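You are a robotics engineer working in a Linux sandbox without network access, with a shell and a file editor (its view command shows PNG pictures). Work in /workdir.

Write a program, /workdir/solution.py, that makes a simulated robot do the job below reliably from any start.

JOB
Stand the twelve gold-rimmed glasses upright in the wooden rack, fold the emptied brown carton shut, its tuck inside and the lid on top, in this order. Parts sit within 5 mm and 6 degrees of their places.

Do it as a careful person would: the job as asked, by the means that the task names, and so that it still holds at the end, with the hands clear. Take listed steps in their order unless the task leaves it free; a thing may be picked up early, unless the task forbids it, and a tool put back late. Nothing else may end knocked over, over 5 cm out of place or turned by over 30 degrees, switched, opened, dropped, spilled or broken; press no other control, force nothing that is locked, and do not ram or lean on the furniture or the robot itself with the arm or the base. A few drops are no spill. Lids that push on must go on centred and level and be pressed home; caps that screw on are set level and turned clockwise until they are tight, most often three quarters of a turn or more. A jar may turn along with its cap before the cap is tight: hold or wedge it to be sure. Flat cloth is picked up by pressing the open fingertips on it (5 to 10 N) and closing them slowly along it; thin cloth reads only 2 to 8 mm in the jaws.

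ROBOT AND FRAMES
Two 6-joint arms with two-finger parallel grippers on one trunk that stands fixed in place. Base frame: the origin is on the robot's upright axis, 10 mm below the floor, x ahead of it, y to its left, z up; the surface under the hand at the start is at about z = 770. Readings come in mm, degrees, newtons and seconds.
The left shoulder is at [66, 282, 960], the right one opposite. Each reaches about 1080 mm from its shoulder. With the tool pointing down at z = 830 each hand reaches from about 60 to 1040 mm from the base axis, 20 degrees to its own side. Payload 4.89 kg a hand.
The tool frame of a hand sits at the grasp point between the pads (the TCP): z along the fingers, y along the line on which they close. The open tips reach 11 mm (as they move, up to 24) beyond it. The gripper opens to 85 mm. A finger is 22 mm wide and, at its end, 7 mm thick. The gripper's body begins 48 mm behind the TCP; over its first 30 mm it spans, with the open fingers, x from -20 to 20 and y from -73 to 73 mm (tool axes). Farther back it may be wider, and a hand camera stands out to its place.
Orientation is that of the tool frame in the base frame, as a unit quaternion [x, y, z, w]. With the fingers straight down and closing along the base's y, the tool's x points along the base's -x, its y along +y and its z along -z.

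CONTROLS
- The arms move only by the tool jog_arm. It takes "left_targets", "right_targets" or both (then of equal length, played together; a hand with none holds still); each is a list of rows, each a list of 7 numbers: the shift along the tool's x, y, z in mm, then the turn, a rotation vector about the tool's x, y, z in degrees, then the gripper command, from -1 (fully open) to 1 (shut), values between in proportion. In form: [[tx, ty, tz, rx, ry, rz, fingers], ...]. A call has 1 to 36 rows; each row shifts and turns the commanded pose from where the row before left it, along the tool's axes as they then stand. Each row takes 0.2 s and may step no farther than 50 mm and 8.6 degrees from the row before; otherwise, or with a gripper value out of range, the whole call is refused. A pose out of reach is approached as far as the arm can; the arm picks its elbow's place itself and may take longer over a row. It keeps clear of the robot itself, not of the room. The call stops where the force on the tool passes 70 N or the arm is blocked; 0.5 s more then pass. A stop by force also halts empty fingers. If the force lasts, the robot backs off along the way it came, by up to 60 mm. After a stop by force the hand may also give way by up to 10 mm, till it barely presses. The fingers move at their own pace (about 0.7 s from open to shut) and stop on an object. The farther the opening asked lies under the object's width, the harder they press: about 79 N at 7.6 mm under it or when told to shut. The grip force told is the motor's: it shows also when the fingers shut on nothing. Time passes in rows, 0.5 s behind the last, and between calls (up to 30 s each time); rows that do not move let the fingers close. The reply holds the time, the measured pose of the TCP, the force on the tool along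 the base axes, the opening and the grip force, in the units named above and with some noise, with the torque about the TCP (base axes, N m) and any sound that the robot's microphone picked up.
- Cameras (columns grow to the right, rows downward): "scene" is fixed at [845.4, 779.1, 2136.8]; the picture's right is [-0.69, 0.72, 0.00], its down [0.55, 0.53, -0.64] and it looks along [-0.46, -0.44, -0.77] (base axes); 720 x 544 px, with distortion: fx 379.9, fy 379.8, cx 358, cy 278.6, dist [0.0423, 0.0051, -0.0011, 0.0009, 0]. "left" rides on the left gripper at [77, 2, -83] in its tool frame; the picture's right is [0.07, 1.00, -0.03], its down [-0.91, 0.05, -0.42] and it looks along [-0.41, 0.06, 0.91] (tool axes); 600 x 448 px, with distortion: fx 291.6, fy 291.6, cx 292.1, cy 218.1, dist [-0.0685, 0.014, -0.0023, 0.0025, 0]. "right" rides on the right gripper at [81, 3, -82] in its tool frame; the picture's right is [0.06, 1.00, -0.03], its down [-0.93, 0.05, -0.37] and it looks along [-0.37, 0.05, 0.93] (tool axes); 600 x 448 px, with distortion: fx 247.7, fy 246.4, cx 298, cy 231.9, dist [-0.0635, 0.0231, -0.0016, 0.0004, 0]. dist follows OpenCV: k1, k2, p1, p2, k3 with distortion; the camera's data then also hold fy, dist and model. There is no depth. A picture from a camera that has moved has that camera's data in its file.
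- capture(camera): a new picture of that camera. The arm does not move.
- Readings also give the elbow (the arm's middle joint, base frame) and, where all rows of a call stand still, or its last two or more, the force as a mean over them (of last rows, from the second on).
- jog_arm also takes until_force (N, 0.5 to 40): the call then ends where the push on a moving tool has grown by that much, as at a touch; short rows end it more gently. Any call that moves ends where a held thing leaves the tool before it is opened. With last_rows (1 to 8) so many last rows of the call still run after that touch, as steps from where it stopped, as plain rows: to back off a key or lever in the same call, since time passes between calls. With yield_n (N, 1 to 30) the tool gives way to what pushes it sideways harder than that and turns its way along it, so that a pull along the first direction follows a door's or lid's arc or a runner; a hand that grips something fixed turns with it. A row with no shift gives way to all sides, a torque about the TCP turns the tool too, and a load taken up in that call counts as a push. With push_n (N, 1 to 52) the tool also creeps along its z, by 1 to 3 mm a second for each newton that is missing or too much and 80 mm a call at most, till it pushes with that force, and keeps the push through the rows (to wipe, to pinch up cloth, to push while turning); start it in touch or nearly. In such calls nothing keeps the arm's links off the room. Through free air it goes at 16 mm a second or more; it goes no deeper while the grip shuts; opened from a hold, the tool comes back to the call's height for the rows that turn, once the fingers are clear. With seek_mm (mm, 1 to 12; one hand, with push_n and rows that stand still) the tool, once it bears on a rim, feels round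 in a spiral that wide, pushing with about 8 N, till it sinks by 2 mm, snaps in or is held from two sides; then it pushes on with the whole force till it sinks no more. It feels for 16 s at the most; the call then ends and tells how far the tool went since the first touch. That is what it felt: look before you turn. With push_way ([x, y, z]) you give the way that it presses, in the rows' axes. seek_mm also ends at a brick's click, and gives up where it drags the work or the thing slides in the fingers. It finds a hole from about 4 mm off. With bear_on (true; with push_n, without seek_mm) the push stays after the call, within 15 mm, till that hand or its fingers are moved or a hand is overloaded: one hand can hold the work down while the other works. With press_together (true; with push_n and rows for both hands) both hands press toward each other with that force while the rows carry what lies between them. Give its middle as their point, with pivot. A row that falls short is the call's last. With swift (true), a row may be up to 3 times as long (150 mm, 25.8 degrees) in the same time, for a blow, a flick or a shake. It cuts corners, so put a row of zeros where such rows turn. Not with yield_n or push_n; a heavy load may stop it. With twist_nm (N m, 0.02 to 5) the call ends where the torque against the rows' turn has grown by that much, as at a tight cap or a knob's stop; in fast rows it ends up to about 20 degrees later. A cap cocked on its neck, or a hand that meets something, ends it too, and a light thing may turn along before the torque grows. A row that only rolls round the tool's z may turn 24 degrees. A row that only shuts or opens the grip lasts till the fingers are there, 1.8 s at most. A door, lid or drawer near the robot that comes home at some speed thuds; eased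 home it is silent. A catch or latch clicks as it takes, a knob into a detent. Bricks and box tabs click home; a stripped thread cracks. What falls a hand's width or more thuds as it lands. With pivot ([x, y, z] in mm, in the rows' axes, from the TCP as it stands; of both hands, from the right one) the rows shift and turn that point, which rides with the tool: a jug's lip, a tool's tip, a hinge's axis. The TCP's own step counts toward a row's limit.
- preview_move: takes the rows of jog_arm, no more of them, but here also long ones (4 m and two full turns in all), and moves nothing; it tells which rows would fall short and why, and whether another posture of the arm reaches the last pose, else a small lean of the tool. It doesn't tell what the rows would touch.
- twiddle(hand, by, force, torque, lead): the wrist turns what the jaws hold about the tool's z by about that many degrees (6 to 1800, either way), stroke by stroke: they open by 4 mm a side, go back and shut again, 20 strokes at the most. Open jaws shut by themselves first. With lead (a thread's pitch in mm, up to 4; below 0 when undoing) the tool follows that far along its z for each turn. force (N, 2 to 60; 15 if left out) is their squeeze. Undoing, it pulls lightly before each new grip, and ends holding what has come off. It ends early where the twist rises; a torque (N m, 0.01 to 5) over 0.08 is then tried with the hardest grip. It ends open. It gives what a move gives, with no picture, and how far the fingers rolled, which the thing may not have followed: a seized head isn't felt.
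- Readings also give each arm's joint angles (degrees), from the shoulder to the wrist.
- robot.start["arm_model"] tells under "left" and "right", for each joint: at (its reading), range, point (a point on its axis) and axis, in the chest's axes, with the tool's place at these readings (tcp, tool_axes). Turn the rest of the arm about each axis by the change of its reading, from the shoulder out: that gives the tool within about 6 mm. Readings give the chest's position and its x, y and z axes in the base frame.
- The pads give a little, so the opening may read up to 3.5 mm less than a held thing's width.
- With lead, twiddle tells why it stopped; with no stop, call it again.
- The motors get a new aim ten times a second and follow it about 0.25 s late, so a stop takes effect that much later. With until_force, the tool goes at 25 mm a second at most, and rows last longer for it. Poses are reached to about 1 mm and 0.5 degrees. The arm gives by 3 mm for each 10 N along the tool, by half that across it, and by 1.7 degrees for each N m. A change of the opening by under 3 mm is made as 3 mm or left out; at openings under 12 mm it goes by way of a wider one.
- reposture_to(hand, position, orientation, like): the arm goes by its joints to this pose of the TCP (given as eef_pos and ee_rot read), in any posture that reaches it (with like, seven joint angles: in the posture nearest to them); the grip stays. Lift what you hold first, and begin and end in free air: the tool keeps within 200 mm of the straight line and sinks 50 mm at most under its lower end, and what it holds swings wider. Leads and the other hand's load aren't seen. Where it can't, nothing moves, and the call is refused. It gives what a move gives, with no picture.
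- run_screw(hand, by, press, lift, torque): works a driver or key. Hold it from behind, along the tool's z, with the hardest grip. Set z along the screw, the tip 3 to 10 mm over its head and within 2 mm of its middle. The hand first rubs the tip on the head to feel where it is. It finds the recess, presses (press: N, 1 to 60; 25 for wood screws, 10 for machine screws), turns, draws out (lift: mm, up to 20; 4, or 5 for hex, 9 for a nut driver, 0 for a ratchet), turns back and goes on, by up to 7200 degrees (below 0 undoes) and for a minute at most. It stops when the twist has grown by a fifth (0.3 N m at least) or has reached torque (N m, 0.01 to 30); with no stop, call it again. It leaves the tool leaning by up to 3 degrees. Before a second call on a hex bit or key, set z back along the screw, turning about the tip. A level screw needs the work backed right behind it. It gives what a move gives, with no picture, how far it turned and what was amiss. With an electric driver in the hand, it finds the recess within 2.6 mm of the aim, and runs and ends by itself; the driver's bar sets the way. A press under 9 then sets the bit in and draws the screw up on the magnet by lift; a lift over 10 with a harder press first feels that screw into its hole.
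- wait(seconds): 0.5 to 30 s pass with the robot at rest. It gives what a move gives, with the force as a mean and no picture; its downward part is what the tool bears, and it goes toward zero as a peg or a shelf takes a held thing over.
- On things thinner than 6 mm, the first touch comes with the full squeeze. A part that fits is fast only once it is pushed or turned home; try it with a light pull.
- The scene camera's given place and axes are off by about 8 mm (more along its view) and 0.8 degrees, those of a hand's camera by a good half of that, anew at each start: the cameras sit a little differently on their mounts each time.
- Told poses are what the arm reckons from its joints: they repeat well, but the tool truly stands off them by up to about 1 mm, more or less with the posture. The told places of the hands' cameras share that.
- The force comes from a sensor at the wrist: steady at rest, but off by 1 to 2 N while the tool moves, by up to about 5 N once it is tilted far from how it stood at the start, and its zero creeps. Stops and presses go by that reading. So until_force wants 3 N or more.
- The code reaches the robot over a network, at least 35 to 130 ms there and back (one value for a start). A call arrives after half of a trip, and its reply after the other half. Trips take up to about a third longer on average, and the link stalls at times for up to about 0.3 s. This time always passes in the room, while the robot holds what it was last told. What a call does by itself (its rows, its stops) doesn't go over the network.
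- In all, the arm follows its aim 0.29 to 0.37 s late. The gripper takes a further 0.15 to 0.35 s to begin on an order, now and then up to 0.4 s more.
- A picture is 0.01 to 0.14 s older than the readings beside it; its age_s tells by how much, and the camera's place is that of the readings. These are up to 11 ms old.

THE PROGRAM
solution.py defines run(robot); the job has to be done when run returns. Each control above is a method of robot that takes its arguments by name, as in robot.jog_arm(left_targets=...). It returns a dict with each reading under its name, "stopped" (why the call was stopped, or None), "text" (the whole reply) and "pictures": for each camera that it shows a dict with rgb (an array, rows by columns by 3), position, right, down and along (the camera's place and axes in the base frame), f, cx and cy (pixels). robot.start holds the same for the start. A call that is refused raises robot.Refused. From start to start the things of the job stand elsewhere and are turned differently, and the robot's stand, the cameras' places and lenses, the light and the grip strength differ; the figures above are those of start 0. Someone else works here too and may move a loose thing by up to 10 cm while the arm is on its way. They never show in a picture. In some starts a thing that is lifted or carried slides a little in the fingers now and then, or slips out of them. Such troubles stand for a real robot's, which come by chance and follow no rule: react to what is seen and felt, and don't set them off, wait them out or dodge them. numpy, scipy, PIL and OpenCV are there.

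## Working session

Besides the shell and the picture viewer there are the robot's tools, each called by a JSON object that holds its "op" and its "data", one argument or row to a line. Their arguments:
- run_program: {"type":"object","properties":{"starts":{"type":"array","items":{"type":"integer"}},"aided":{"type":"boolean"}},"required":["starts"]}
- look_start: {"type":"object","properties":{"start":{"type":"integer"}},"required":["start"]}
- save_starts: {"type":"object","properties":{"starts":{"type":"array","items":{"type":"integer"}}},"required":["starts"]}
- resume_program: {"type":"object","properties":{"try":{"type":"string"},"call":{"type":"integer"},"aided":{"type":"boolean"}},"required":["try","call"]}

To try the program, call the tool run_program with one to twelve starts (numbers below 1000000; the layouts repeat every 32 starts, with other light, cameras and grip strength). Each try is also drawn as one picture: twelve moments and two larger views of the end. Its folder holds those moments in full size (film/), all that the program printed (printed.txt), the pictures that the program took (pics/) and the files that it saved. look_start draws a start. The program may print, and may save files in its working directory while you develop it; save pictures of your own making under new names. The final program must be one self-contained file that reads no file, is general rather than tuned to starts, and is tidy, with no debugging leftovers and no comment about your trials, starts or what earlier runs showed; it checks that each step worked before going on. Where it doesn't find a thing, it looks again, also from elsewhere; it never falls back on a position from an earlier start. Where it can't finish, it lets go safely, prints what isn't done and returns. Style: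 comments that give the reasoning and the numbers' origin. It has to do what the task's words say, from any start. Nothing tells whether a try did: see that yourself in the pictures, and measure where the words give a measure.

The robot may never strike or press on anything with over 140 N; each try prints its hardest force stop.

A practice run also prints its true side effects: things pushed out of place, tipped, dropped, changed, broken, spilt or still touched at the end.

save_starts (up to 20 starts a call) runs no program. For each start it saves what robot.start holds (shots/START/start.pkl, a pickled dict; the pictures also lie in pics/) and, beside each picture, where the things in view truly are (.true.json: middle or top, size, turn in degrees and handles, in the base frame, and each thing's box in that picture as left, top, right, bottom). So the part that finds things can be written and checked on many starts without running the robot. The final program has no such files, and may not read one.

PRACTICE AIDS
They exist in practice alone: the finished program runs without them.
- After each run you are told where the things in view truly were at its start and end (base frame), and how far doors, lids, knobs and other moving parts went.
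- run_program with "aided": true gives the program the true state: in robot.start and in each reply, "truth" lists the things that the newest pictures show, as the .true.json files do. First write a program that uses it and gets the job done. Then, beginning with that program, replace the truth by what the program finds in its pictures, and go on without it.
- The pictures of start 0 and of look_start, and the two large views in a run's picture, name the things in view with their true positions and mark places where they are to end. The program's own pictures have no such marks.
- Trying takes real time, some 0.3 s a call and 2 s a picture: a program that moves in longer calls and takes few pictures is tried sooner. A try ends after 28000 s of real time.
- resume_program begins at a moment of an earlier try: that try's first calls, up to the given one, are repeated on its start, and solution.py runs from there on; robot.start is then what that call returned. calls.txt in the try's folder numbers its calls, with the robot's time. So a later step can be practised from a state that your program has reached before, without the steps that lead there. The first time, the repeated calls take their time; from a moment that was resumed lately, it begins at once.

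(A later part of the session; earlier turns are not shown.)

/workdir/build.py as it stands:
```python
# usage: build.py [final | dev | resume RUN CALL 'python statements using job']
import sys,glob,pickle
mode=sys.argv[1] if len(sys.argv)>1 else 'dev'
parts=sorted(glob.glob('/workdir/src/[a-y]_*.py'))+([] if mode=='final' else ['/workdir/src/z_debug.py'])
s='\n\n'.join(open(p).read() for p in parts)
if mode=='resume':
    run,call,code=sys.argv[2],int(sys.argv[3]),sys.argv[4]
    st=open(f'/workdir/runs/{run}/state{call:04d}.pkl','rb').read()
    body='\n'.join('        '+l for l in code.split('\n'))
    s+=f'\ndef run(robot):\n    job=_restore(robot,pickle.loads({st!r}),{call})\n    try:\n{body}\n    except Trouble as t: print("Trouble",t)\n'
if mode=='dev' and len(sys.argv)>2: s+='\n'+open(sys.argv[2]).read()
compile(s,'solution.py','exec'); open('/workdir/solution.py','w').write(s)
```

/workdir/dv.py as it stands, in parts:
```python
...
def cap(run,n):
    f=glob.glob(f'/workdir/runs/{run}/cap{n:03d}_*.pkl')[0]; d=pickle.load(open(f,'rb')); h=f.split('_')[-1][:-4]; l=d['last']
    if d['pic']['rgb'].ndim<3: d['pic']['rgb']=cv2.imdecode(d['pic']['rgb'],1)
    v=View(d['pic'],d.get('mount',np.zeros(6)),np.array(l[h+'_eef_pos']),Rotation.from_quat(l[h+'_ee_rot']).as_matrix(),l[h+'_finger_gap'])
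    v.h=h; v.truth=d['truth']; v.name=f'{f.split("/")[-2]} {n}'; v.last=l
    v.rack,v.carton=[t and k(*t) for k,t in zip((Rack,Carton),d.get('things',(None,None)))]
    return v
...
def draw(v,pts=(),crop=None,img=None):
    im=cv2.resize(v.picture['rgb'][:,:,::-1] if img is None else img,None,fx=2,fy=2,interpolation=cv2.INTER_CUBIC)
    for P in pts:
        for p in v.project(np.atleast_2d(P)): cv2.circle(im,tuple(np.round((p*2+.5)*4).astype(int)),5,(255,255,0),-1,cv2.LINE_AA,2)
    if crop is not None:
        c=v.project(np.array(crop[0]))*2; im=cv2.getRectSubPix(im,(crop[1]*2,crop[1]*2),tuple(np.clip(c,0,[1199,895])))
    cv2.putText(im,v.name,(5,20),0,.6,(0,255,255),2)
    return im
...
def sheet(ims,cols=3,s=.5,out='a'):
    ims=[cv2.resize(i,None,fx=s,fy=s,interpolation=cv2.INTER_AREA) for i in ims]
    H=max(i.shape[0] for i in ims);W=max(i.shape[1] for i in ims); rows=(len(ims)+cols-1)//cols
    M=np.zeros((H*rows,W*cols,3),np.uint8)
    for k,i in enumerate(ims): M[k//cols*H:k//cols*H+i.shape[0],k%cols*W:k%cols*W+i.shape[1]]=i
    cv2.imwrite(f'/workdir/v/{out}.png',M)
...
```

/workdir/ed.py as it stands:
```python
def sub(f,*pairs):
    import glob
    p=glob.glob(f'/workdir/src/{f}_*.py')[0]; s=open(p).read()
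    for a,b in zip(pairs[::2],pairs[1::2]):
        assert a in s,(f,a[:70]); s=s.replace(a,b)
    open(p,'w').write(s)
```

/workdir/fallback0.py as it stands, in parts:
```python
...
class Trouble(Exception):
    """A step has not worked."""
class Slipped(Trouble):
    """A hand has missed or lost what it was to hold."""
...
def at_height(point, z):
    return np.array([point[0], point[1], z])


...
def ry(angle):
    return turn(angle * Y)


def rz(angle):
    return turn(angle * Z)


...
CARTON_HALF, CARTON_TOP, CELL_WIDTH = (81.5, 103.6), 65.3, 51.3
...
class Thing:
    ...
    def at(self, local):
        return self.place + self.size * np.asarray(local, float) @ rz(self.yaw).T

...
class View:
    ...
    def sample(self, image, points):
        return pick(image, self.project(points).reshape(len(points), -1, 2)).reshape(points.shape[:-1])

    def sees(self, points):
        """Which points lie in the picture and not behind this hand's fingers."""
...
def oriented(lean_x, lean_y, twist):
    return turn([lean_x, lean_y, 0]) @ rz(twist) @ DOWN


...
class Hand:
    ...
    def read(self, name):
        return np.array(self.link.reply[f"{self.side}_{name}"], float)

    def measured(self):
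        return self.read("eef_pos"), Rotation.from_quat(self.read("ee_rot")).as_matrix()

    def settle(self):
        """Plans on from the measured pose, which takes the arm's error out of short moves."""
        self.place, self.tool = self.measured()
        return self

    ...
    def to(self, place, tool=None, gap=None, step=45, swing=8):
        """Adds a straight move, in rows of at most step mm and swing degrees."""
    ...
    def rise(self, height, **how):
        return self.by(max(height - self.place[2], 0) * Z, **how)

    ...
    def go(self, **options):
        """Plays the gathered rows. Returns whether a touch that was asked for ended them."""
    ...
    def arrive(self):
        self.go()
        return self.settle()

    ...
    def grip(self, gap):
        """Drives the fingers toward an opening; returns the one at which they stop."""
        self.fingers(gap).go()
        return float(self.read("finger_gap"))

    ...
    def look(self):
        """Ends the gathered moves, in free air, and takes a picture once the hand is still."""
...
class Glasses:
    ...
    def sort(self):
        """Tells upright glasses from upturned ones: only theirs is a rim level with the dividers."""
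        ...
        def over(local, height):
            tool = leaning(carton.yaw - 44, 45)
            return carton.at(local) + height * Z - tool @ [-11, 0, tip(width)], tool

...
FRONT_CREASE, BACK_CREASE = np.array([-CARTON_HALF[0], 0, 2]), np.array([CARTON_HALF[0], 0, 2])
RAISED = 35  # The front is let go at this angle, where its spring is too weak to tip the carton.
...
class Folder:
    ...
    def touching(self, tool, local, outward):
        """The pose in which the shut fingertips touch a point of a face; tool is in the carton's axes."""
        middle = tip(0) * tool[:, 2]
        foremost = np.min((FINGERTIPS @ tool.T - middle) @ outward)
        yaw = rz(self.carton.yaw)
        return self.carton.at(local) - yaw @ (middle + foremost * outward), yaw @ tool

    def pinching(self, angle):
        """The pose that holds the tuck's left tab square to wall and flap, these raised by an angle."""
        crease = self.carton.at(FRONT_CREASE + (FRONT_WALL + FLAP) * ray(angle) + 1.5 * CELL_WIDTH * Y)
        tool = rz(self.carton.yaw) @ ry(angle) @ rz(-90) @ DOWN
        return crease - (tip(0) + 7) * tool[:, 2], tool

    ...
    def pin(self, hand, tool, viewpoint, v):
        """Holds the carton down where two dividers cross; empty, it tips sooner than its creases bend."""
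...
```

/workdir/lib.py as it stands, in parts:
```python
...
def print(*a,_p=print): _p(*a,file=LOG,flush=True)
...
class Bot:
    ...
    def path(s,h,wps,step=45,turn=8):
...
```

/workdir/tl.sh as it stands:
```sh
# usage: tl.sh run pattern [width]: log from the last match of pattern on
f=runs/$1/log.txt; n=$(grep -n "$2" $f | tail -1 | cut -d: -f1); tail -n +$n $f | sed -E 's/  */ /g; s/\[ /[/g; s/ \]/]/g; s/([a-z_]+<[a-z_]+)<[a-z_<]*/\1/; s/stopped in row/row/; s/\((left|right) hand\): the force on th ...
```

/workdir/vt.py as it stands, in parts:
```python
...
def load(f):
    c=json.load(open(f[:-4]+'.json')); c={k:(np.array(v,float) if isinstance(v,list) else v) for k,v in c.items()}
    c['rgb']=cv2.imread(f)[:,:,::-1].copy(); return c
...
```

View /workdir/v/a.png

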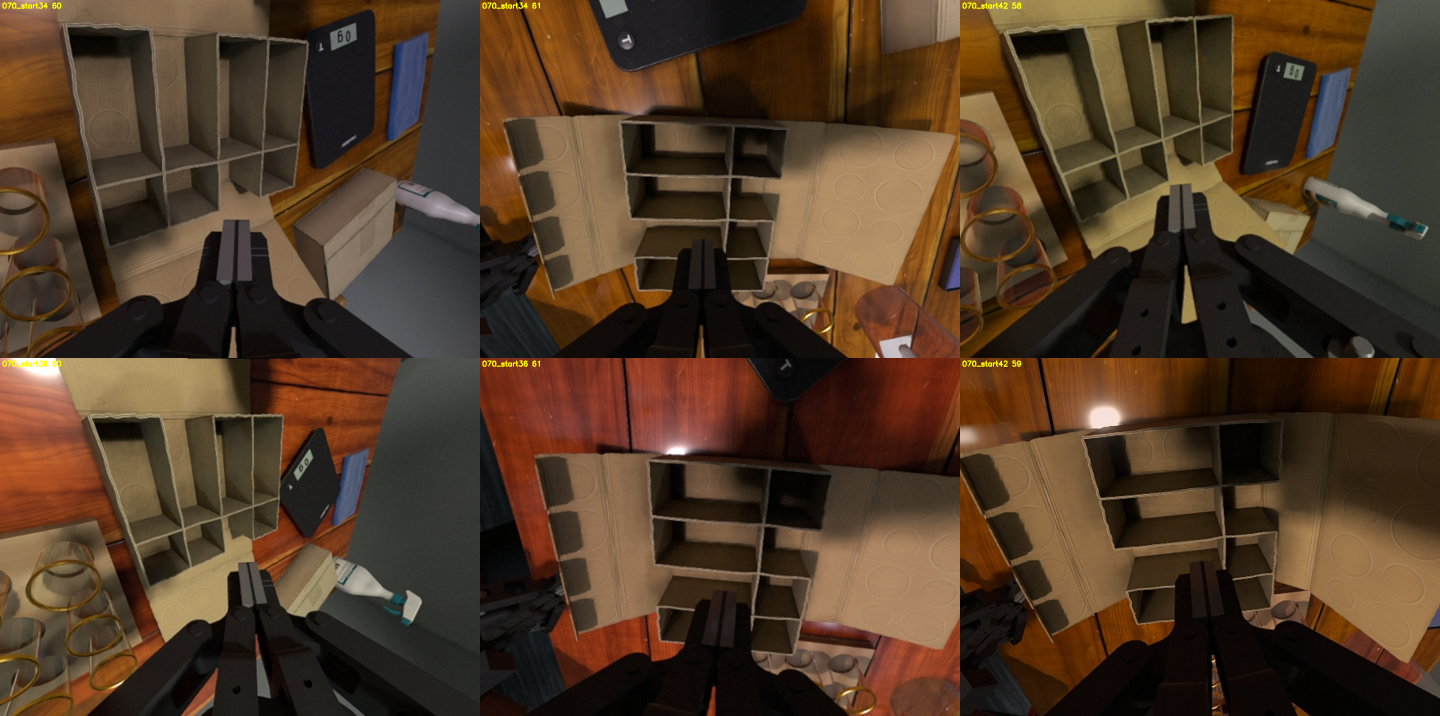

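```bash
cd /workdir && cat > t30.py <<'E'
from dv import *
def ray(a): return ry(a)@-X
def lidpts(c,wall,lid):
    B=np.array([81.5,0,2]); C=B+68*ray(90+wall); T=C+124*ray(wall+lid)
    P=[]
    for v in (-103,103):
        P+=list(np.linspace(B,C,12)+v*Y)+list(np.linspace(C,T,20)+v*Y)
    for q in (C,T): P+=list(np.linspace(q-103*Y,q+103*Y,30))
    return c.at(np.array(P))
ims=[]
for run,n,w,l in (('070_start34',61,42,60),('070_start36',61,42,60),('070_start42',59,42,60),('071_start34',1,42,60),('071_start34',2,42,60),('071_start34',4,42,60)):
    v=cap(run,n); c=v.carton or cap('070_start34',61).carton
    ims.append(draw(v,[lidpts(c,w,l)]))
sheet(ims,3,.42)
E
ls runs/071_start34/; python3 t30.py
```

```text
calls.txt
cap001_left.pkl
cap002_left.pkl
cap003_left.pkl
cap004_left.pkl
cap005_left.pkl
cap006_left.pkl
cap007_left.pkl
cap008_left.pkl
cap009_left.pkl
film
film.png
log.txt
pics
printed.txt
solution.py
```

View /workdir/v/a.png

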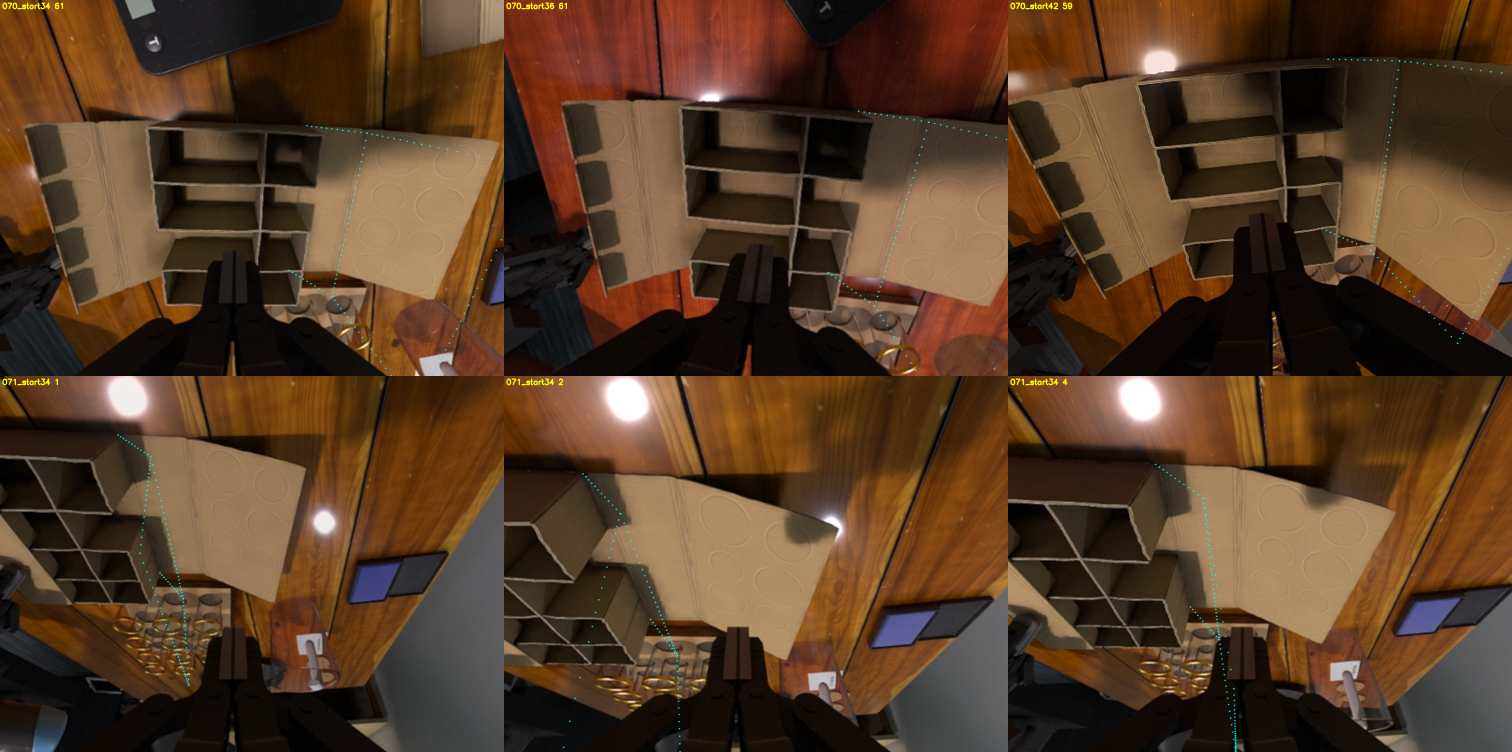

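```bash
cd /workdir && cat > t31.py <<'E'
from t30 import *
def outline(wall,lid):
    B=np.array([81.5,0,2]); C=B+68*ray(90+wall); T=C+124*ray(wall+lid)
    side=np.vstack([np.linspace(B,C,10),np.linspace(C,T,20)])
    P=np.vstack([side+103.6*Y,side-103.6*Y,np.linspace(T-100*Y,T+100*Y,30)])
    N=np.repeat([-Y,Y,-ray(wall+lid)],30,axis=0)
    return P,N
def fit(v,c):
    res=[]
    for w in range(20,91,1):
        for l in range(40,101,2):
            P,N=outline(w,l)
            d=v.sample(v.pale,c.at(P+2.5*N))-v.sample(v.pale,c.at(P-2.5*N))
            res.append((v.sees(c.at(P))@np.clip(d/.3,-1,1),w,l,v.sees(c.at(P)).sum()))
    res.sort(reverse=True)
    sec=next(r for r in res if abs(r[1]-res[0][1])>10 or abs(r[2]-res[0][2])>16)
    return res[0],sec
ims=[]
for run,n in (('070_start34',61),('070_start36',61),('070_start42',59),('071_start34',1),('071_start34',2),('071_start34',4)):
    v=cap(run,n); c=v.carton or cap('070_start34',61).carton
    t=time.time(); r,s=fit(v,c); print(run,n,np.round(r,1),np.round(s,1),round(time.time()-t,1))
    ims.append(draw(v,[lidpts(c,*r[1:3])]))
sheet(ims,3,.36)
E
python3 t31.py
```

```text
070_start34 61 [83.4 90.  62.  90. ] [78.9 79.  80.  88. ] 0.9
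070_start36 61 [46.8 79.  92.  56. ] [40.7 90.  74.  57. ] 0.9
070_start42 59 [58.3 54.  58.  64. ] [37.8 48.  76.  59. ] 0.9
071_start34 1 [89.6 88.  66.  90. ] [65.7 82.  84.  90. ] 0.9
071_start34 2 [62.4 88.  70.  74. ] [44.5 79.  88.  75. ] 0.9
071_start34 4 [85.8 88.  66.  86. ] [56. 79. 84. 83.] 0.9
```

View /workdir/v/a.png

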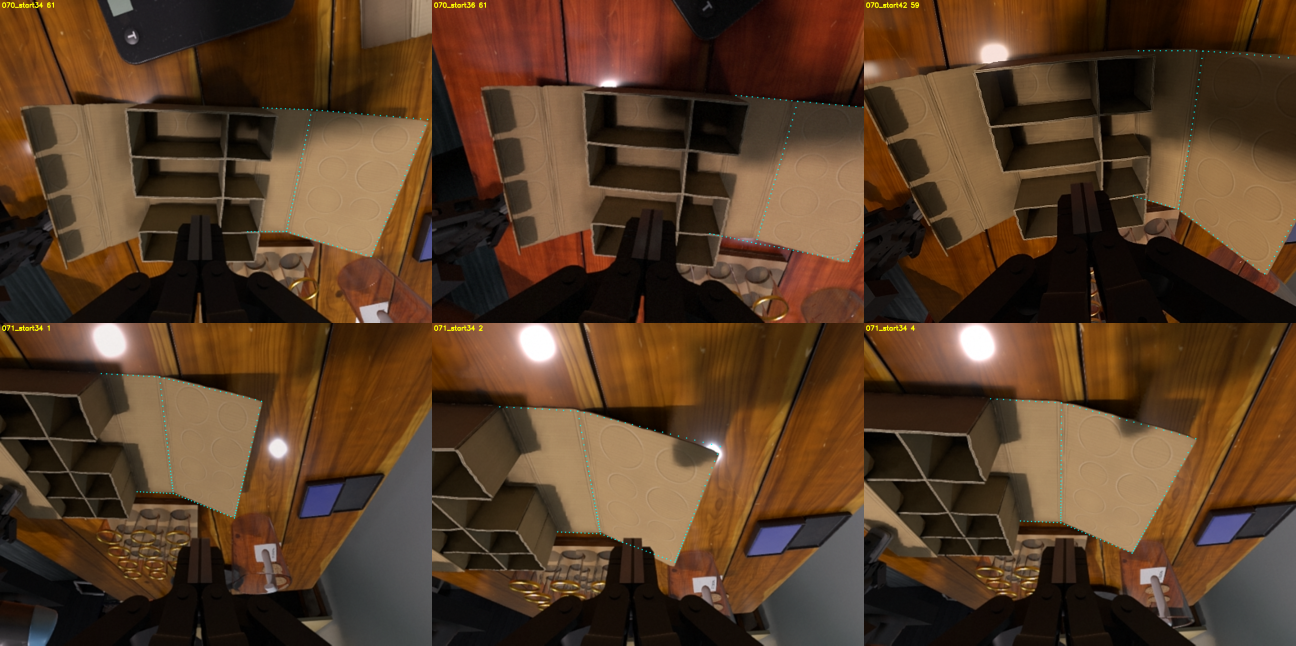

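```bash
cd /workdir && bash tl.sh 070_start33 "== fold " 170 | head -20; cat > /tmp/code.txt <<'E'
f=job.folder; right=job.right; left=job.left
f.pin(right, oriented(35, 0, 0), [10, -60, 180], -CELL_WIDTH)
for angle in np.linspace(4, RAISED, 9): left.to(*f.pinching(angle))
left.go()
right.rise(f.carton.at(130 * Z)[2] + 25).arrive(); right.look()
def pv(name,*poses):
    for p in poses: right.to(*p)
    rows,right.rows=right.rows,[]; right.settle()
    r=robot.preview_move(right_targets=rows); print(name,poses[-1][0],len(rows),r['text'][:260])
for lx,ly,tw in ((30,-48,-15),(45,-35,-15),(55,-25,-15),(60,-15,0)):
    ang=RAISED; outward=ray(ang-90); local=FRONT_CREASE+100*ray(ang)+10*outward-25*Y
    place,tool=f.touching(oriented(lx,ly,tw),local,outward)
    pv(f'{lx,ly} front',(place+55*rz(f.carton.yaw)@ray(RAISED)+60*Z,tool))
    pv(f'{lx,ly} side',(place-110*rz(f.carton.yaw)@Y,tool),(place,tool))
    pv(f'{lx,ly} side-50',(place-110*rz(f.carton.yaw)@Y,tool),(place-50*X+40*Y,tool))
E
python3 build.py resume 070_start33 275 "$(cat /tmp/code.txt)"
```

```text
== fold () after call 270
c271 l t619 look<approach [724. 320.9 952.4] e [-0.3 -0.4 -0.8] F [-0.8 -0.4 1.] gap 40.3 
c272 CAP 61 left look<approach C[838,235,794]-107/0 fwall=90.0 stuck=40.1
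 fit carton[839.1 236.2 759.5] -17.0 1.019 q0.96 seen0.82
c273 l t621 arrive<pull [666.8 370.9 822.9] e [0.1 -0.2 0.2] F [-0.3 0.3 1.] gap 40.3 
c274 l t624 grip<pull [667.4 371.2 794.8] e [0.7 0.1 2.1] F [0. -0.6 5.2] gap 1.6 
c275 l t629 pull<fold [452.5 414.2 799.8] e [0.8 0.1 0.7] F [0.1 -0.3 0.8] gap 1.6 
== raise_front () after call 275
c276 r t633 look<pin [611.6 205.5 967.7] e [1.5 0.5 1.3] F [1.1 0.7 0.2] gap 0.0 
c277 CAP 62 right look<pin C[621,280,794]-107/0 stuck=1.7 tflap=90.3
 fit carton[622.9 279.5 759.5] -17.0 1.019 q0.95 seen1.00
c278 r t634 bear_down<press [628.7 209. 852.6] e [-0.2 0.6 0.1] F [0.7 0.7 1.1] gap 0.0 
c279 r t636 bear_down<press [628.8 208.9 846.5] e [-0.1 0.5 -6.] F [-1.1 -0.3 15.1] gap 0.0 
 lowest 62.5
c280 l t639 raise_front<fold [488.1 402.2 857.4] e [-0.3 -0.3 0.7] F [-1.7 0.7 1.] gap 1.6 
c281 r t641 arrive<raise_front [404. 305.5 904.] e [23.5 -10. -13.] F [1.4 -0.3 0.6] gap 0.0 REACH
!! TROUBLE raise_front Trouble('a pose was out of reach')
```

{"op": "resume_program", "data": {
  "try": "070_start33",
  "call": 275,
  "aided": true
}}

```text
start 33: the program ran to its end; ended at 641 s after 21 calls; force stops 0; side effects: dozen carton tuck is still touched; picture: runs/073_start33/film.png
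truly, at the start (base frame, mm): wooden glass rack middle [757.0, -51.0, 770.0], turned -94.0 degrees; gold-rimmed shot glass middle [911.0, 291.0, 795.0], turned -107.0 degrees; gold-rimmed shot glass middle [896.0, 241.0, 795.0], turned -107.0 degrees; gold-rimmed shot glass middle [880.0, 191.0, 795.0], turned -107.0 degrees; gold-rimmed shot glass middle [864.0, 142.0, 795.0], turned -107.0 degrees; gold-rimmed shot glass middle [860.0, 307.0, 795.0], turned -107.0 degrees; gold-rimmed shot glass middle [845.0, 257.0, 795.0], turned -107.0 degrees; gold-rimmed shot glass middle [829.0, 207.0, 795.0], turned -107.0 degrees; gold-rimmed shot glass middle [813.0, 158.0, 795.0], turned -107.0 degrees; gold-rimmed shot glass middle [809.0, 323.0, 795.0], turned -107.0 degrees; gold-rimmed shot glass middle [793.0, 273.0, 795.0], turned -107.0 degrees; gold-rimmed shot glass middle [778.0, 223.0, 795.0], turned -107.0 degrees; gold-rimmed shot glass middle [762.0, 174.0, 795.0], turned -107.0 degrees; brown carton middle [837.0, 232.0, 794.0], turned -107.0 degrees; kitchen scale tare button middle [705.0, 451.0, 780.0], slid to -0.0 (shut 0.0, open 2.0); kitchen scale middle [769.0, 530.0, 770.0], turned -71.0 degrees
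truly, at the end (base frame, mm): wooden glass rack middle [749.0, -48.0, 770.0], turned -93.0 degrees; gold-rimmed shot glass middle [751.0, -16.0, 801.0], turned -107.0 degrees; gold-rimmed shot glass middle [744.0, -140.0, 801.0], turned 46.0 degrees; gold-rimmed shot glass middle [682.0, -138.0, 801.0], turned -106.0 degrees; gold-rimmed shot glass middle [747.0, -77.0, 801.0], turned 47.0 degrees; gold-rimmed shot glass middle [806.0, -145.0, 801.0], turned 48.0 degrees; gold-rimmed shot glass middle [754.0, 47.0, 802.0], turned -106.0 degrees; gold-rimmed shot glass middle [809.0, -82.0, 801.0], turned 50.0 degrees; gold-rimmed shot glass middle [686.0, -75.0, 801.0], turned -107.0 degrees; gold-rimmed shot glass middle [691.0, 50.0, 801.0], turned -107.0 degrees; gold-rimmed shot glass middle [813.0, -19.0, 801.0], turned 48.0 degrees; gold-rimmed shot glass middle [689.0, -13.0, 801.0], turned -107.0 degrees; gold-rimmed shot glass middle [817.0, 45.0, 801.0], turned 48.0 degrees; brown carton middle [622.0, 280.0, 794.0], turned -107.0 degrees; brown carton slotted tuck middle [453.0, 332.0, 838.0], turned to -0.6 degrees (shut 0.0, open 80.0); brown carton top flap middle [469.0, 327.0, 814.0], turned to 87.0 degrees (shut 0.0, open 100.0)
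truly, parts that move: kitchen scale tare button slides from 0 (shut) to 2 (open) mm: -0 at the start, -0 to -0 on the way, -0 at the end; brown carton slotted tuck turns from 0 (shut) to 80 (open) degrees: 40 at the start, -0.7 to 40.1 on the way, -0.6 at the end; brown carton front wall turns from 0 (shut) to 90 (open) degrees: 90 at the start, 90 to 90 on the way, 90 at the end; brown carton top flap turns from 0 (shut) to 100 (open) degrees: 87.1 at the start, 87 to 91.3 on the way, 87 at the end; brown carton lid turns from 0 (shut) to 100 (open) degrees: 60 at the start, 60 to 60.5 on the way, 60.5 at the end; brown carton back wall turns from 0 (shut) to 90 (open) degrees: 40.1 at the start, 40.1 to 42 on the way, 42 at the end
(30, -48) front [380.7 315.8 905.5] 7 right hand would fall short: row 7 (row 7: the arm would meet the other arm; short by 25.0 mm and 4.0 degrees; no clear posture reaches the last pose from here; it does with the tool turned by [3.0, 11.0, 9.0] degrees about the base axes)
(30, -48) side [423.8 302.6 814. ] 9 every row is in reach
(30, -48) side-50 [373.8 342.6 814. ] 10 right hand would fall short: row 8, 9, 10 (row 8: the arm would meet the other arm; short by 21.0 mm and 0.0 degrees; no clear posture reaches the last pose from here; it does with the tool turned by [-7.0, 29.0, 1.0] degrees about the base axes)
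(45, -35) front [382.7 309.6 903.9] 6 every row is in reach
(45, -35) side [425.8 296.5 812.4] 9 every row is in reach
(45, -35) side-50 [375.8 336.5 812.4] 10 every row is in reach
(55, -25) front [384.9 305.7 902. ] 6 every row is in reach
(55, -25) side [428.  292.5 810.5] 9 every row is in reach
(55, -25) side-50 [378.  332.5 810.5] 10 every row is in reach
(60, -15) front [388.1 303.1 901.8] 6 every row is in reach
(60, -15) side [431.2 290.  810.3] 9 every row is in reach
(60, -15) side-50 [381.2 330.  810.3] 10 every row is in reach
```

```bash
cd /workdir && python3 t18.py | cut -c1-150 | head -36; python3 -c "
import pickle
s=pickle.load(open('shots/0/start.pkl','rb'))
for h in ('left','right'): print(s['arm_model'][h]['range'], s['arm_model'][h]['point'][0])
"; for r in runs/070_start*; do echo $r $(grep -E "^c[0-9]+ +r .*feel<stand_in_rack|== rack_upturned" $r/log.txt | awk '{printf "%s", ($1=="==")?" ":"x"}'); done
```

```text
0 [796. 162.] -3 [ 694. -105.] 16 sc 1.00 pull rack 0 carton 0 clear 16 fold 150 [646. 173.]
1 [837. 232.] -17 [757. -52.] -4 sc 1.02 pull rack 20 carton 0 clear 42 fold 270 [573. 290.]
2 [827. 174.] -11 [ 736. -100.] -11 sc 1.07 pull rack 0 carton 0 clear 40 fold 150 [676. 183.]
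3 [779.  84.] -4 [ 670. -179.] -6 sc 1.08 pull rack 0 carton 0 clear 16 fold 150 [630.  98.]
4 [791. 289.] 5 [763.  11.] 4 sc 1.06 pull rack 20 carton 0 clear 28 fold 220 [573. 262.]
5 [786. 157.] 1 [ 678. -113.] 3 sc 0.98 pull rack 0 carton 0 clear 39 fold 150 [636. 135.]
6 [771. 270.] -4 [711. -20.] 18 sc 1.07 pull rack 0 carton 0 clear 17 fold 210 [562. 287.]
7 [740. 215.] 0 [655. -73.] 2 sc 1.03 pull rack 0 carton 0 clear 47 fold 130 [610. 188.]
8 [803. 190.] 6 [747. -97.] -7 sc 0.98 pull rack 0 carton 0 clear 34 fold 130 [675. 163.]
9 [674. 155.] 1 [ 593. -119.] 1 sc 0.98 pull rack 0 carton 0 clear 46 fold 130 [544. 127.]
10 [794. 287.] 12 [742.   2.] 12 sc 1.04 pull rack 0 carton 0 clear 29 fold 210 [590. 235.]
11 [829. 145.] -23 [ 727. -133.] -23 sc 1.06 pull rack 0 carton 0 clear 51 fold 170 [660. 183.]
12 [787. 226.] 0 [707. -47.] -1 sc 1.08 pull rack 0 carton 0 clear 22 fold 160 [627. 224.]
13 [706. 235.] 18 [685. -52.] 26 sc 1.00 pull rack 0 carton 0 clear 24 fold 90 [622. 203.]
14 [831. 159.] -1 [ 736. -139.] 3 sc 1.00 pull rack 0 carton 10 clear 62 fold 150 [680. 120.]
15 [844. 133.] -18 [ 732. -131.] -14 sc 1.07 pull rack 0 carton 20 clear 30 fold 180 [670. 179.]
16 [760. 283.] 6 [705.   3.] 27 sc 1.00 pull rack 0 carton 0 clear 16 fold 190 [571. 267.]
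17 [846. 144.] 9 [ 782. -139.] -6 sc 1.04 pull rack 60 carton 50 clear 7 fold 150 [696. 133.]
18 [857. 170.] -9 [ 783. -129.] 25 sc 1.01 pull rack 30 carton 20 clear 40 fold 180 [676. 178.]
19 [850. 117.] -3 [ 770. -158.] 13 sc 0.94 pull rack 30 carton 40 clear 42 fold 180 [669. 105.]
20 [771.  73.] -14 [ 673. -185.] -22 sc 1.04 pull rack 0 carton 0 clear 20 fold 150 [625. 109.]
21 [766. 196.] 7 [706. -91.] -8 sc 1.04 pull rack 0 carton 0 clear 17 fold 110 [656. 186.]
22 [800. 167.] 3 [ 715. -100.] 18 sc 0.97 pull rack 0 carton 0 clear 18 fold 130 [670. 162.]
23 [833. 211.] -6 [766. -87.] 13 sc 1.08 pull rack 0 carton 0 clear 27 fold 200 [633. 225.]
24 [824. 223.] -4 [759. -54.] 2 sc 1.03 pull rack 0 carton 0 clear 33 fold 190 [634. 223.]
25 [797. 239.] -6 [735. -43.] 12 sc 1.05 pull rack 0 carton 0 clear 18 fold 210 [588. 263.]
26 [724. 256.] 3 [672. -36.] -7 sc 1.05 pull rack 0 carton 0 clear 30 fold 120 [605. 239.]
27 [784.  81.] -25 [ 696. -190.] 4 sc 0.98 pull rack 0 carton 0 clear 26 fold 150 [646. 139.]
28 [795. 153.] 8 [ 687. -115.] 10 sc 0.96 pull rack 0 carton 0 clear 26 fold 160 [637. 125.]
29 [828. 183.] -9 [756. -96.] -14 sc 1.07 pull rack 0 carton 0 clear 30 fold 170 [659. 200.]
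30 [851. 261.] -11 [838. -19.] 15 sc 0.95 pull rack 80 carton 0 clear 30 fold 320 [535. 312.]
31 [701. 255.] -11 [679. -31.] 2 sc 1.05 pull rack 0 carton 0 clear 23 fold 120 [583. 275.]
[[-170.0, 170.0], [-95.0, 112.0], [0.0, 0.0], [2.0, 164.0], [-66.0, 273.0], [-170.0, 170.0], [-175.0, 175.0]] [60.0, 420.0, 0.0]
[[-170.0, 170.0], [-95.0, 112.0], [0.0, 0.0], [2.0, 164.0], [-66.0, 273.0], [-170.0, 170.0], [-175.0, 175.0]] [60.0, -420.0, 0.0]
runs/070_start33 xx xx xx xx xxxxxxxxxx xxxxxxxxxx
runs/070_start34 xx xx xx xx xx xx
runs/070_start36 xx xx xx xx xx xx
runs/070_start40
runs/070_start42 xx xx xxxxxx xx xxxxxxxxxxxxxxxx xxxxxx
runs/070_start46
runs/070_start47
runs/070_start50 xx xx xx
```

```bash
cd /workdir && cp -r src src_070 && cat > /tmp/e1.py <<'E'
from ed import sub
sub('a','''class Slipped(Trouble):
    """A hand has missed or lost what it was to hold."""


''','', 'import copy\n','import contextlib\nimport copy\n')
sub('d','''                raise (Slipped if "left the tool" in why else Trouble)(why)''','''                raise Trouble(why)''',
'''    def pause(self, rows=1):''','''    def over(self, place, height, tool=None, gap=None, step=45):
        """Adds a move up to a height, and on that level to above a place."""
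        return self.rise(height, step=step).to(at_height(place, height), tool, gap, step)

    def pause(self, rows=1):''',
'''    def bear_down(self, force):''','''    def holds(self):
        """Whether the load is still between the fingers, which would else have moved on by 3 mm or more."""
        return self.load is not None and abs(self.read("finger_gap") - self.load.gap) < 2

    def release(self):
        self.grip(self.load.free)
        self.load = None

    def bear_down(self, force):''',
'''class Link:''','''class Load:
    """What a hand holds: a point and an axis of it in the tool's axes, and the opening that frees it.

    For a glass these are the rim's middle and the way from foot to rim.
    """

    def __init__(self, hand, point, axis, free):
        place, tool = hand.measured()
        self.point, self.axis = (point - place) @ tool, axis @ tool
        self.gap, self.free = hand.read("finger_gap"), free


class Link:''')
E
python3 - <<'E'
import sys; sys.path.insert(0,'/workdir'); exec(open('/tmp/e1.py').read())
E
grep -E "grip<take_from_inside|grip<take_by_foot|grip<hand_over|grip<make_room|grip<take_rack" runs/070_start42/log.txt | sed -E 's/ +/ /g' | awk '{for(i=1;i<=NF;i++) if($i=="gap") printf "%s:%s ", substr($4,6,12), $(i+1)}'; echo; bash tl.sh 070_start50 "== rack_upturned" 170; bash tl.sh 061_start32 "== rack_upturned" 170 | tail -5; tail -3 runs/070_start50/calls.txt | cut -c1-400
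```

```text
take_from_in:10.9 take_from_in:10.9 take_from_in:12.9 take_from_in:12.1 take_from_in:11.3 take_from_in:12.5 make_room<ra:39.8 take_by_foot:41.0 hand_over<ra:46.8 make_room<ra:39.8 take_by_foot:41.0 hand_over<ra:46.8 make_room<ra:39.8 take_by_foot:41.0 hand_over<ra:46.8 make_room<ra:39.8 take_by_foot:41.0 hand_over<ra:46.8 make_room<ra:39.8 take_by_foot:41.0 hand_over<ra:46.8 make_room<ra:39.8 take_by_foot:41.0 hand_over<ra:46.8 take_from_in:11.3 take_from_in:11.3 take_rack<we:23.8 take_from_in:11.7 take_from_in:14.8 
== rack_upturned ((1 3)) after call 197
c198 l t456 look<approach [849.9 241.6 881.5] e [-0.3 -0.6 0.3] F [-0.9 1.2 -0.2] gap 44.0 
c199 CAP 49 left look<approach C[848,160,789]-97/0 bwall=41.8 clid=60.4
 fit carton[848. 159.3 756.6] -6.3 1.007 q1.00 seen0.81
c200 l t462 grip<make_room [851.4 242.9 836.7] e [0.3 0.2 5.6] F [-2.6 1.2 10.4] gap 38.8 
c201 l t464 grip<release [825.3 245.7 838.2] e [0.3 -0.1 0.5] F [-1.1 -0.2 1.3] gap 44.0 
c202 l t469 grip<take_by_foot [830.4 246.2 825.4] e [0.2 0.1 -0.1] F [-0.8 0.3 0.9] gap 40.0 
c203 l t471 arrive<hand_over [829.3 245.6 908.9] e [389.4 190.5 23.2] F [-1. -0.2 0.2] gap 30.4 row 7 (left hand): the held thing left the tool; the commanded pose is now
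!! TROUBLE rack_upturned Slipped('row 7 (left hand): the held thing left the tool; the commanded pose is now the measured one')
c140 l t291 grip<make_room [739.3 199. 848.6] e [0.8 -0.4 5.] F [-1.7 -0.8 11.1] gap 38.0 
c141 l t294 grip<release [766.4 196.9 850.3] e [0.5 -0.8 0.7] F [-0.6 -1.4 1.8] gap 44.3 
c142 l t299 grip<take_by_foot [771. 198.7 838.4] e [0.6 -0.1 0.4] F [0.3 -0.6 0.7] gap 39.3 
c143 l t304 arrive<hand_over [561.7 100.1 930.9] e [122.3 44.4 32.7] F [0.7 -0.5 0.5] gap 34.4 row 21 (left hand): the held thing left the tool; the commanded pose is now
!! TROUBLE rack_upturned Slipped('row 21 (left hand): the held thing left the tool; the commanded pose is now the measured one')
201 464.4 s jog_arm
202 469.4 s jog_arm
203 471.3 s jog_arm
```

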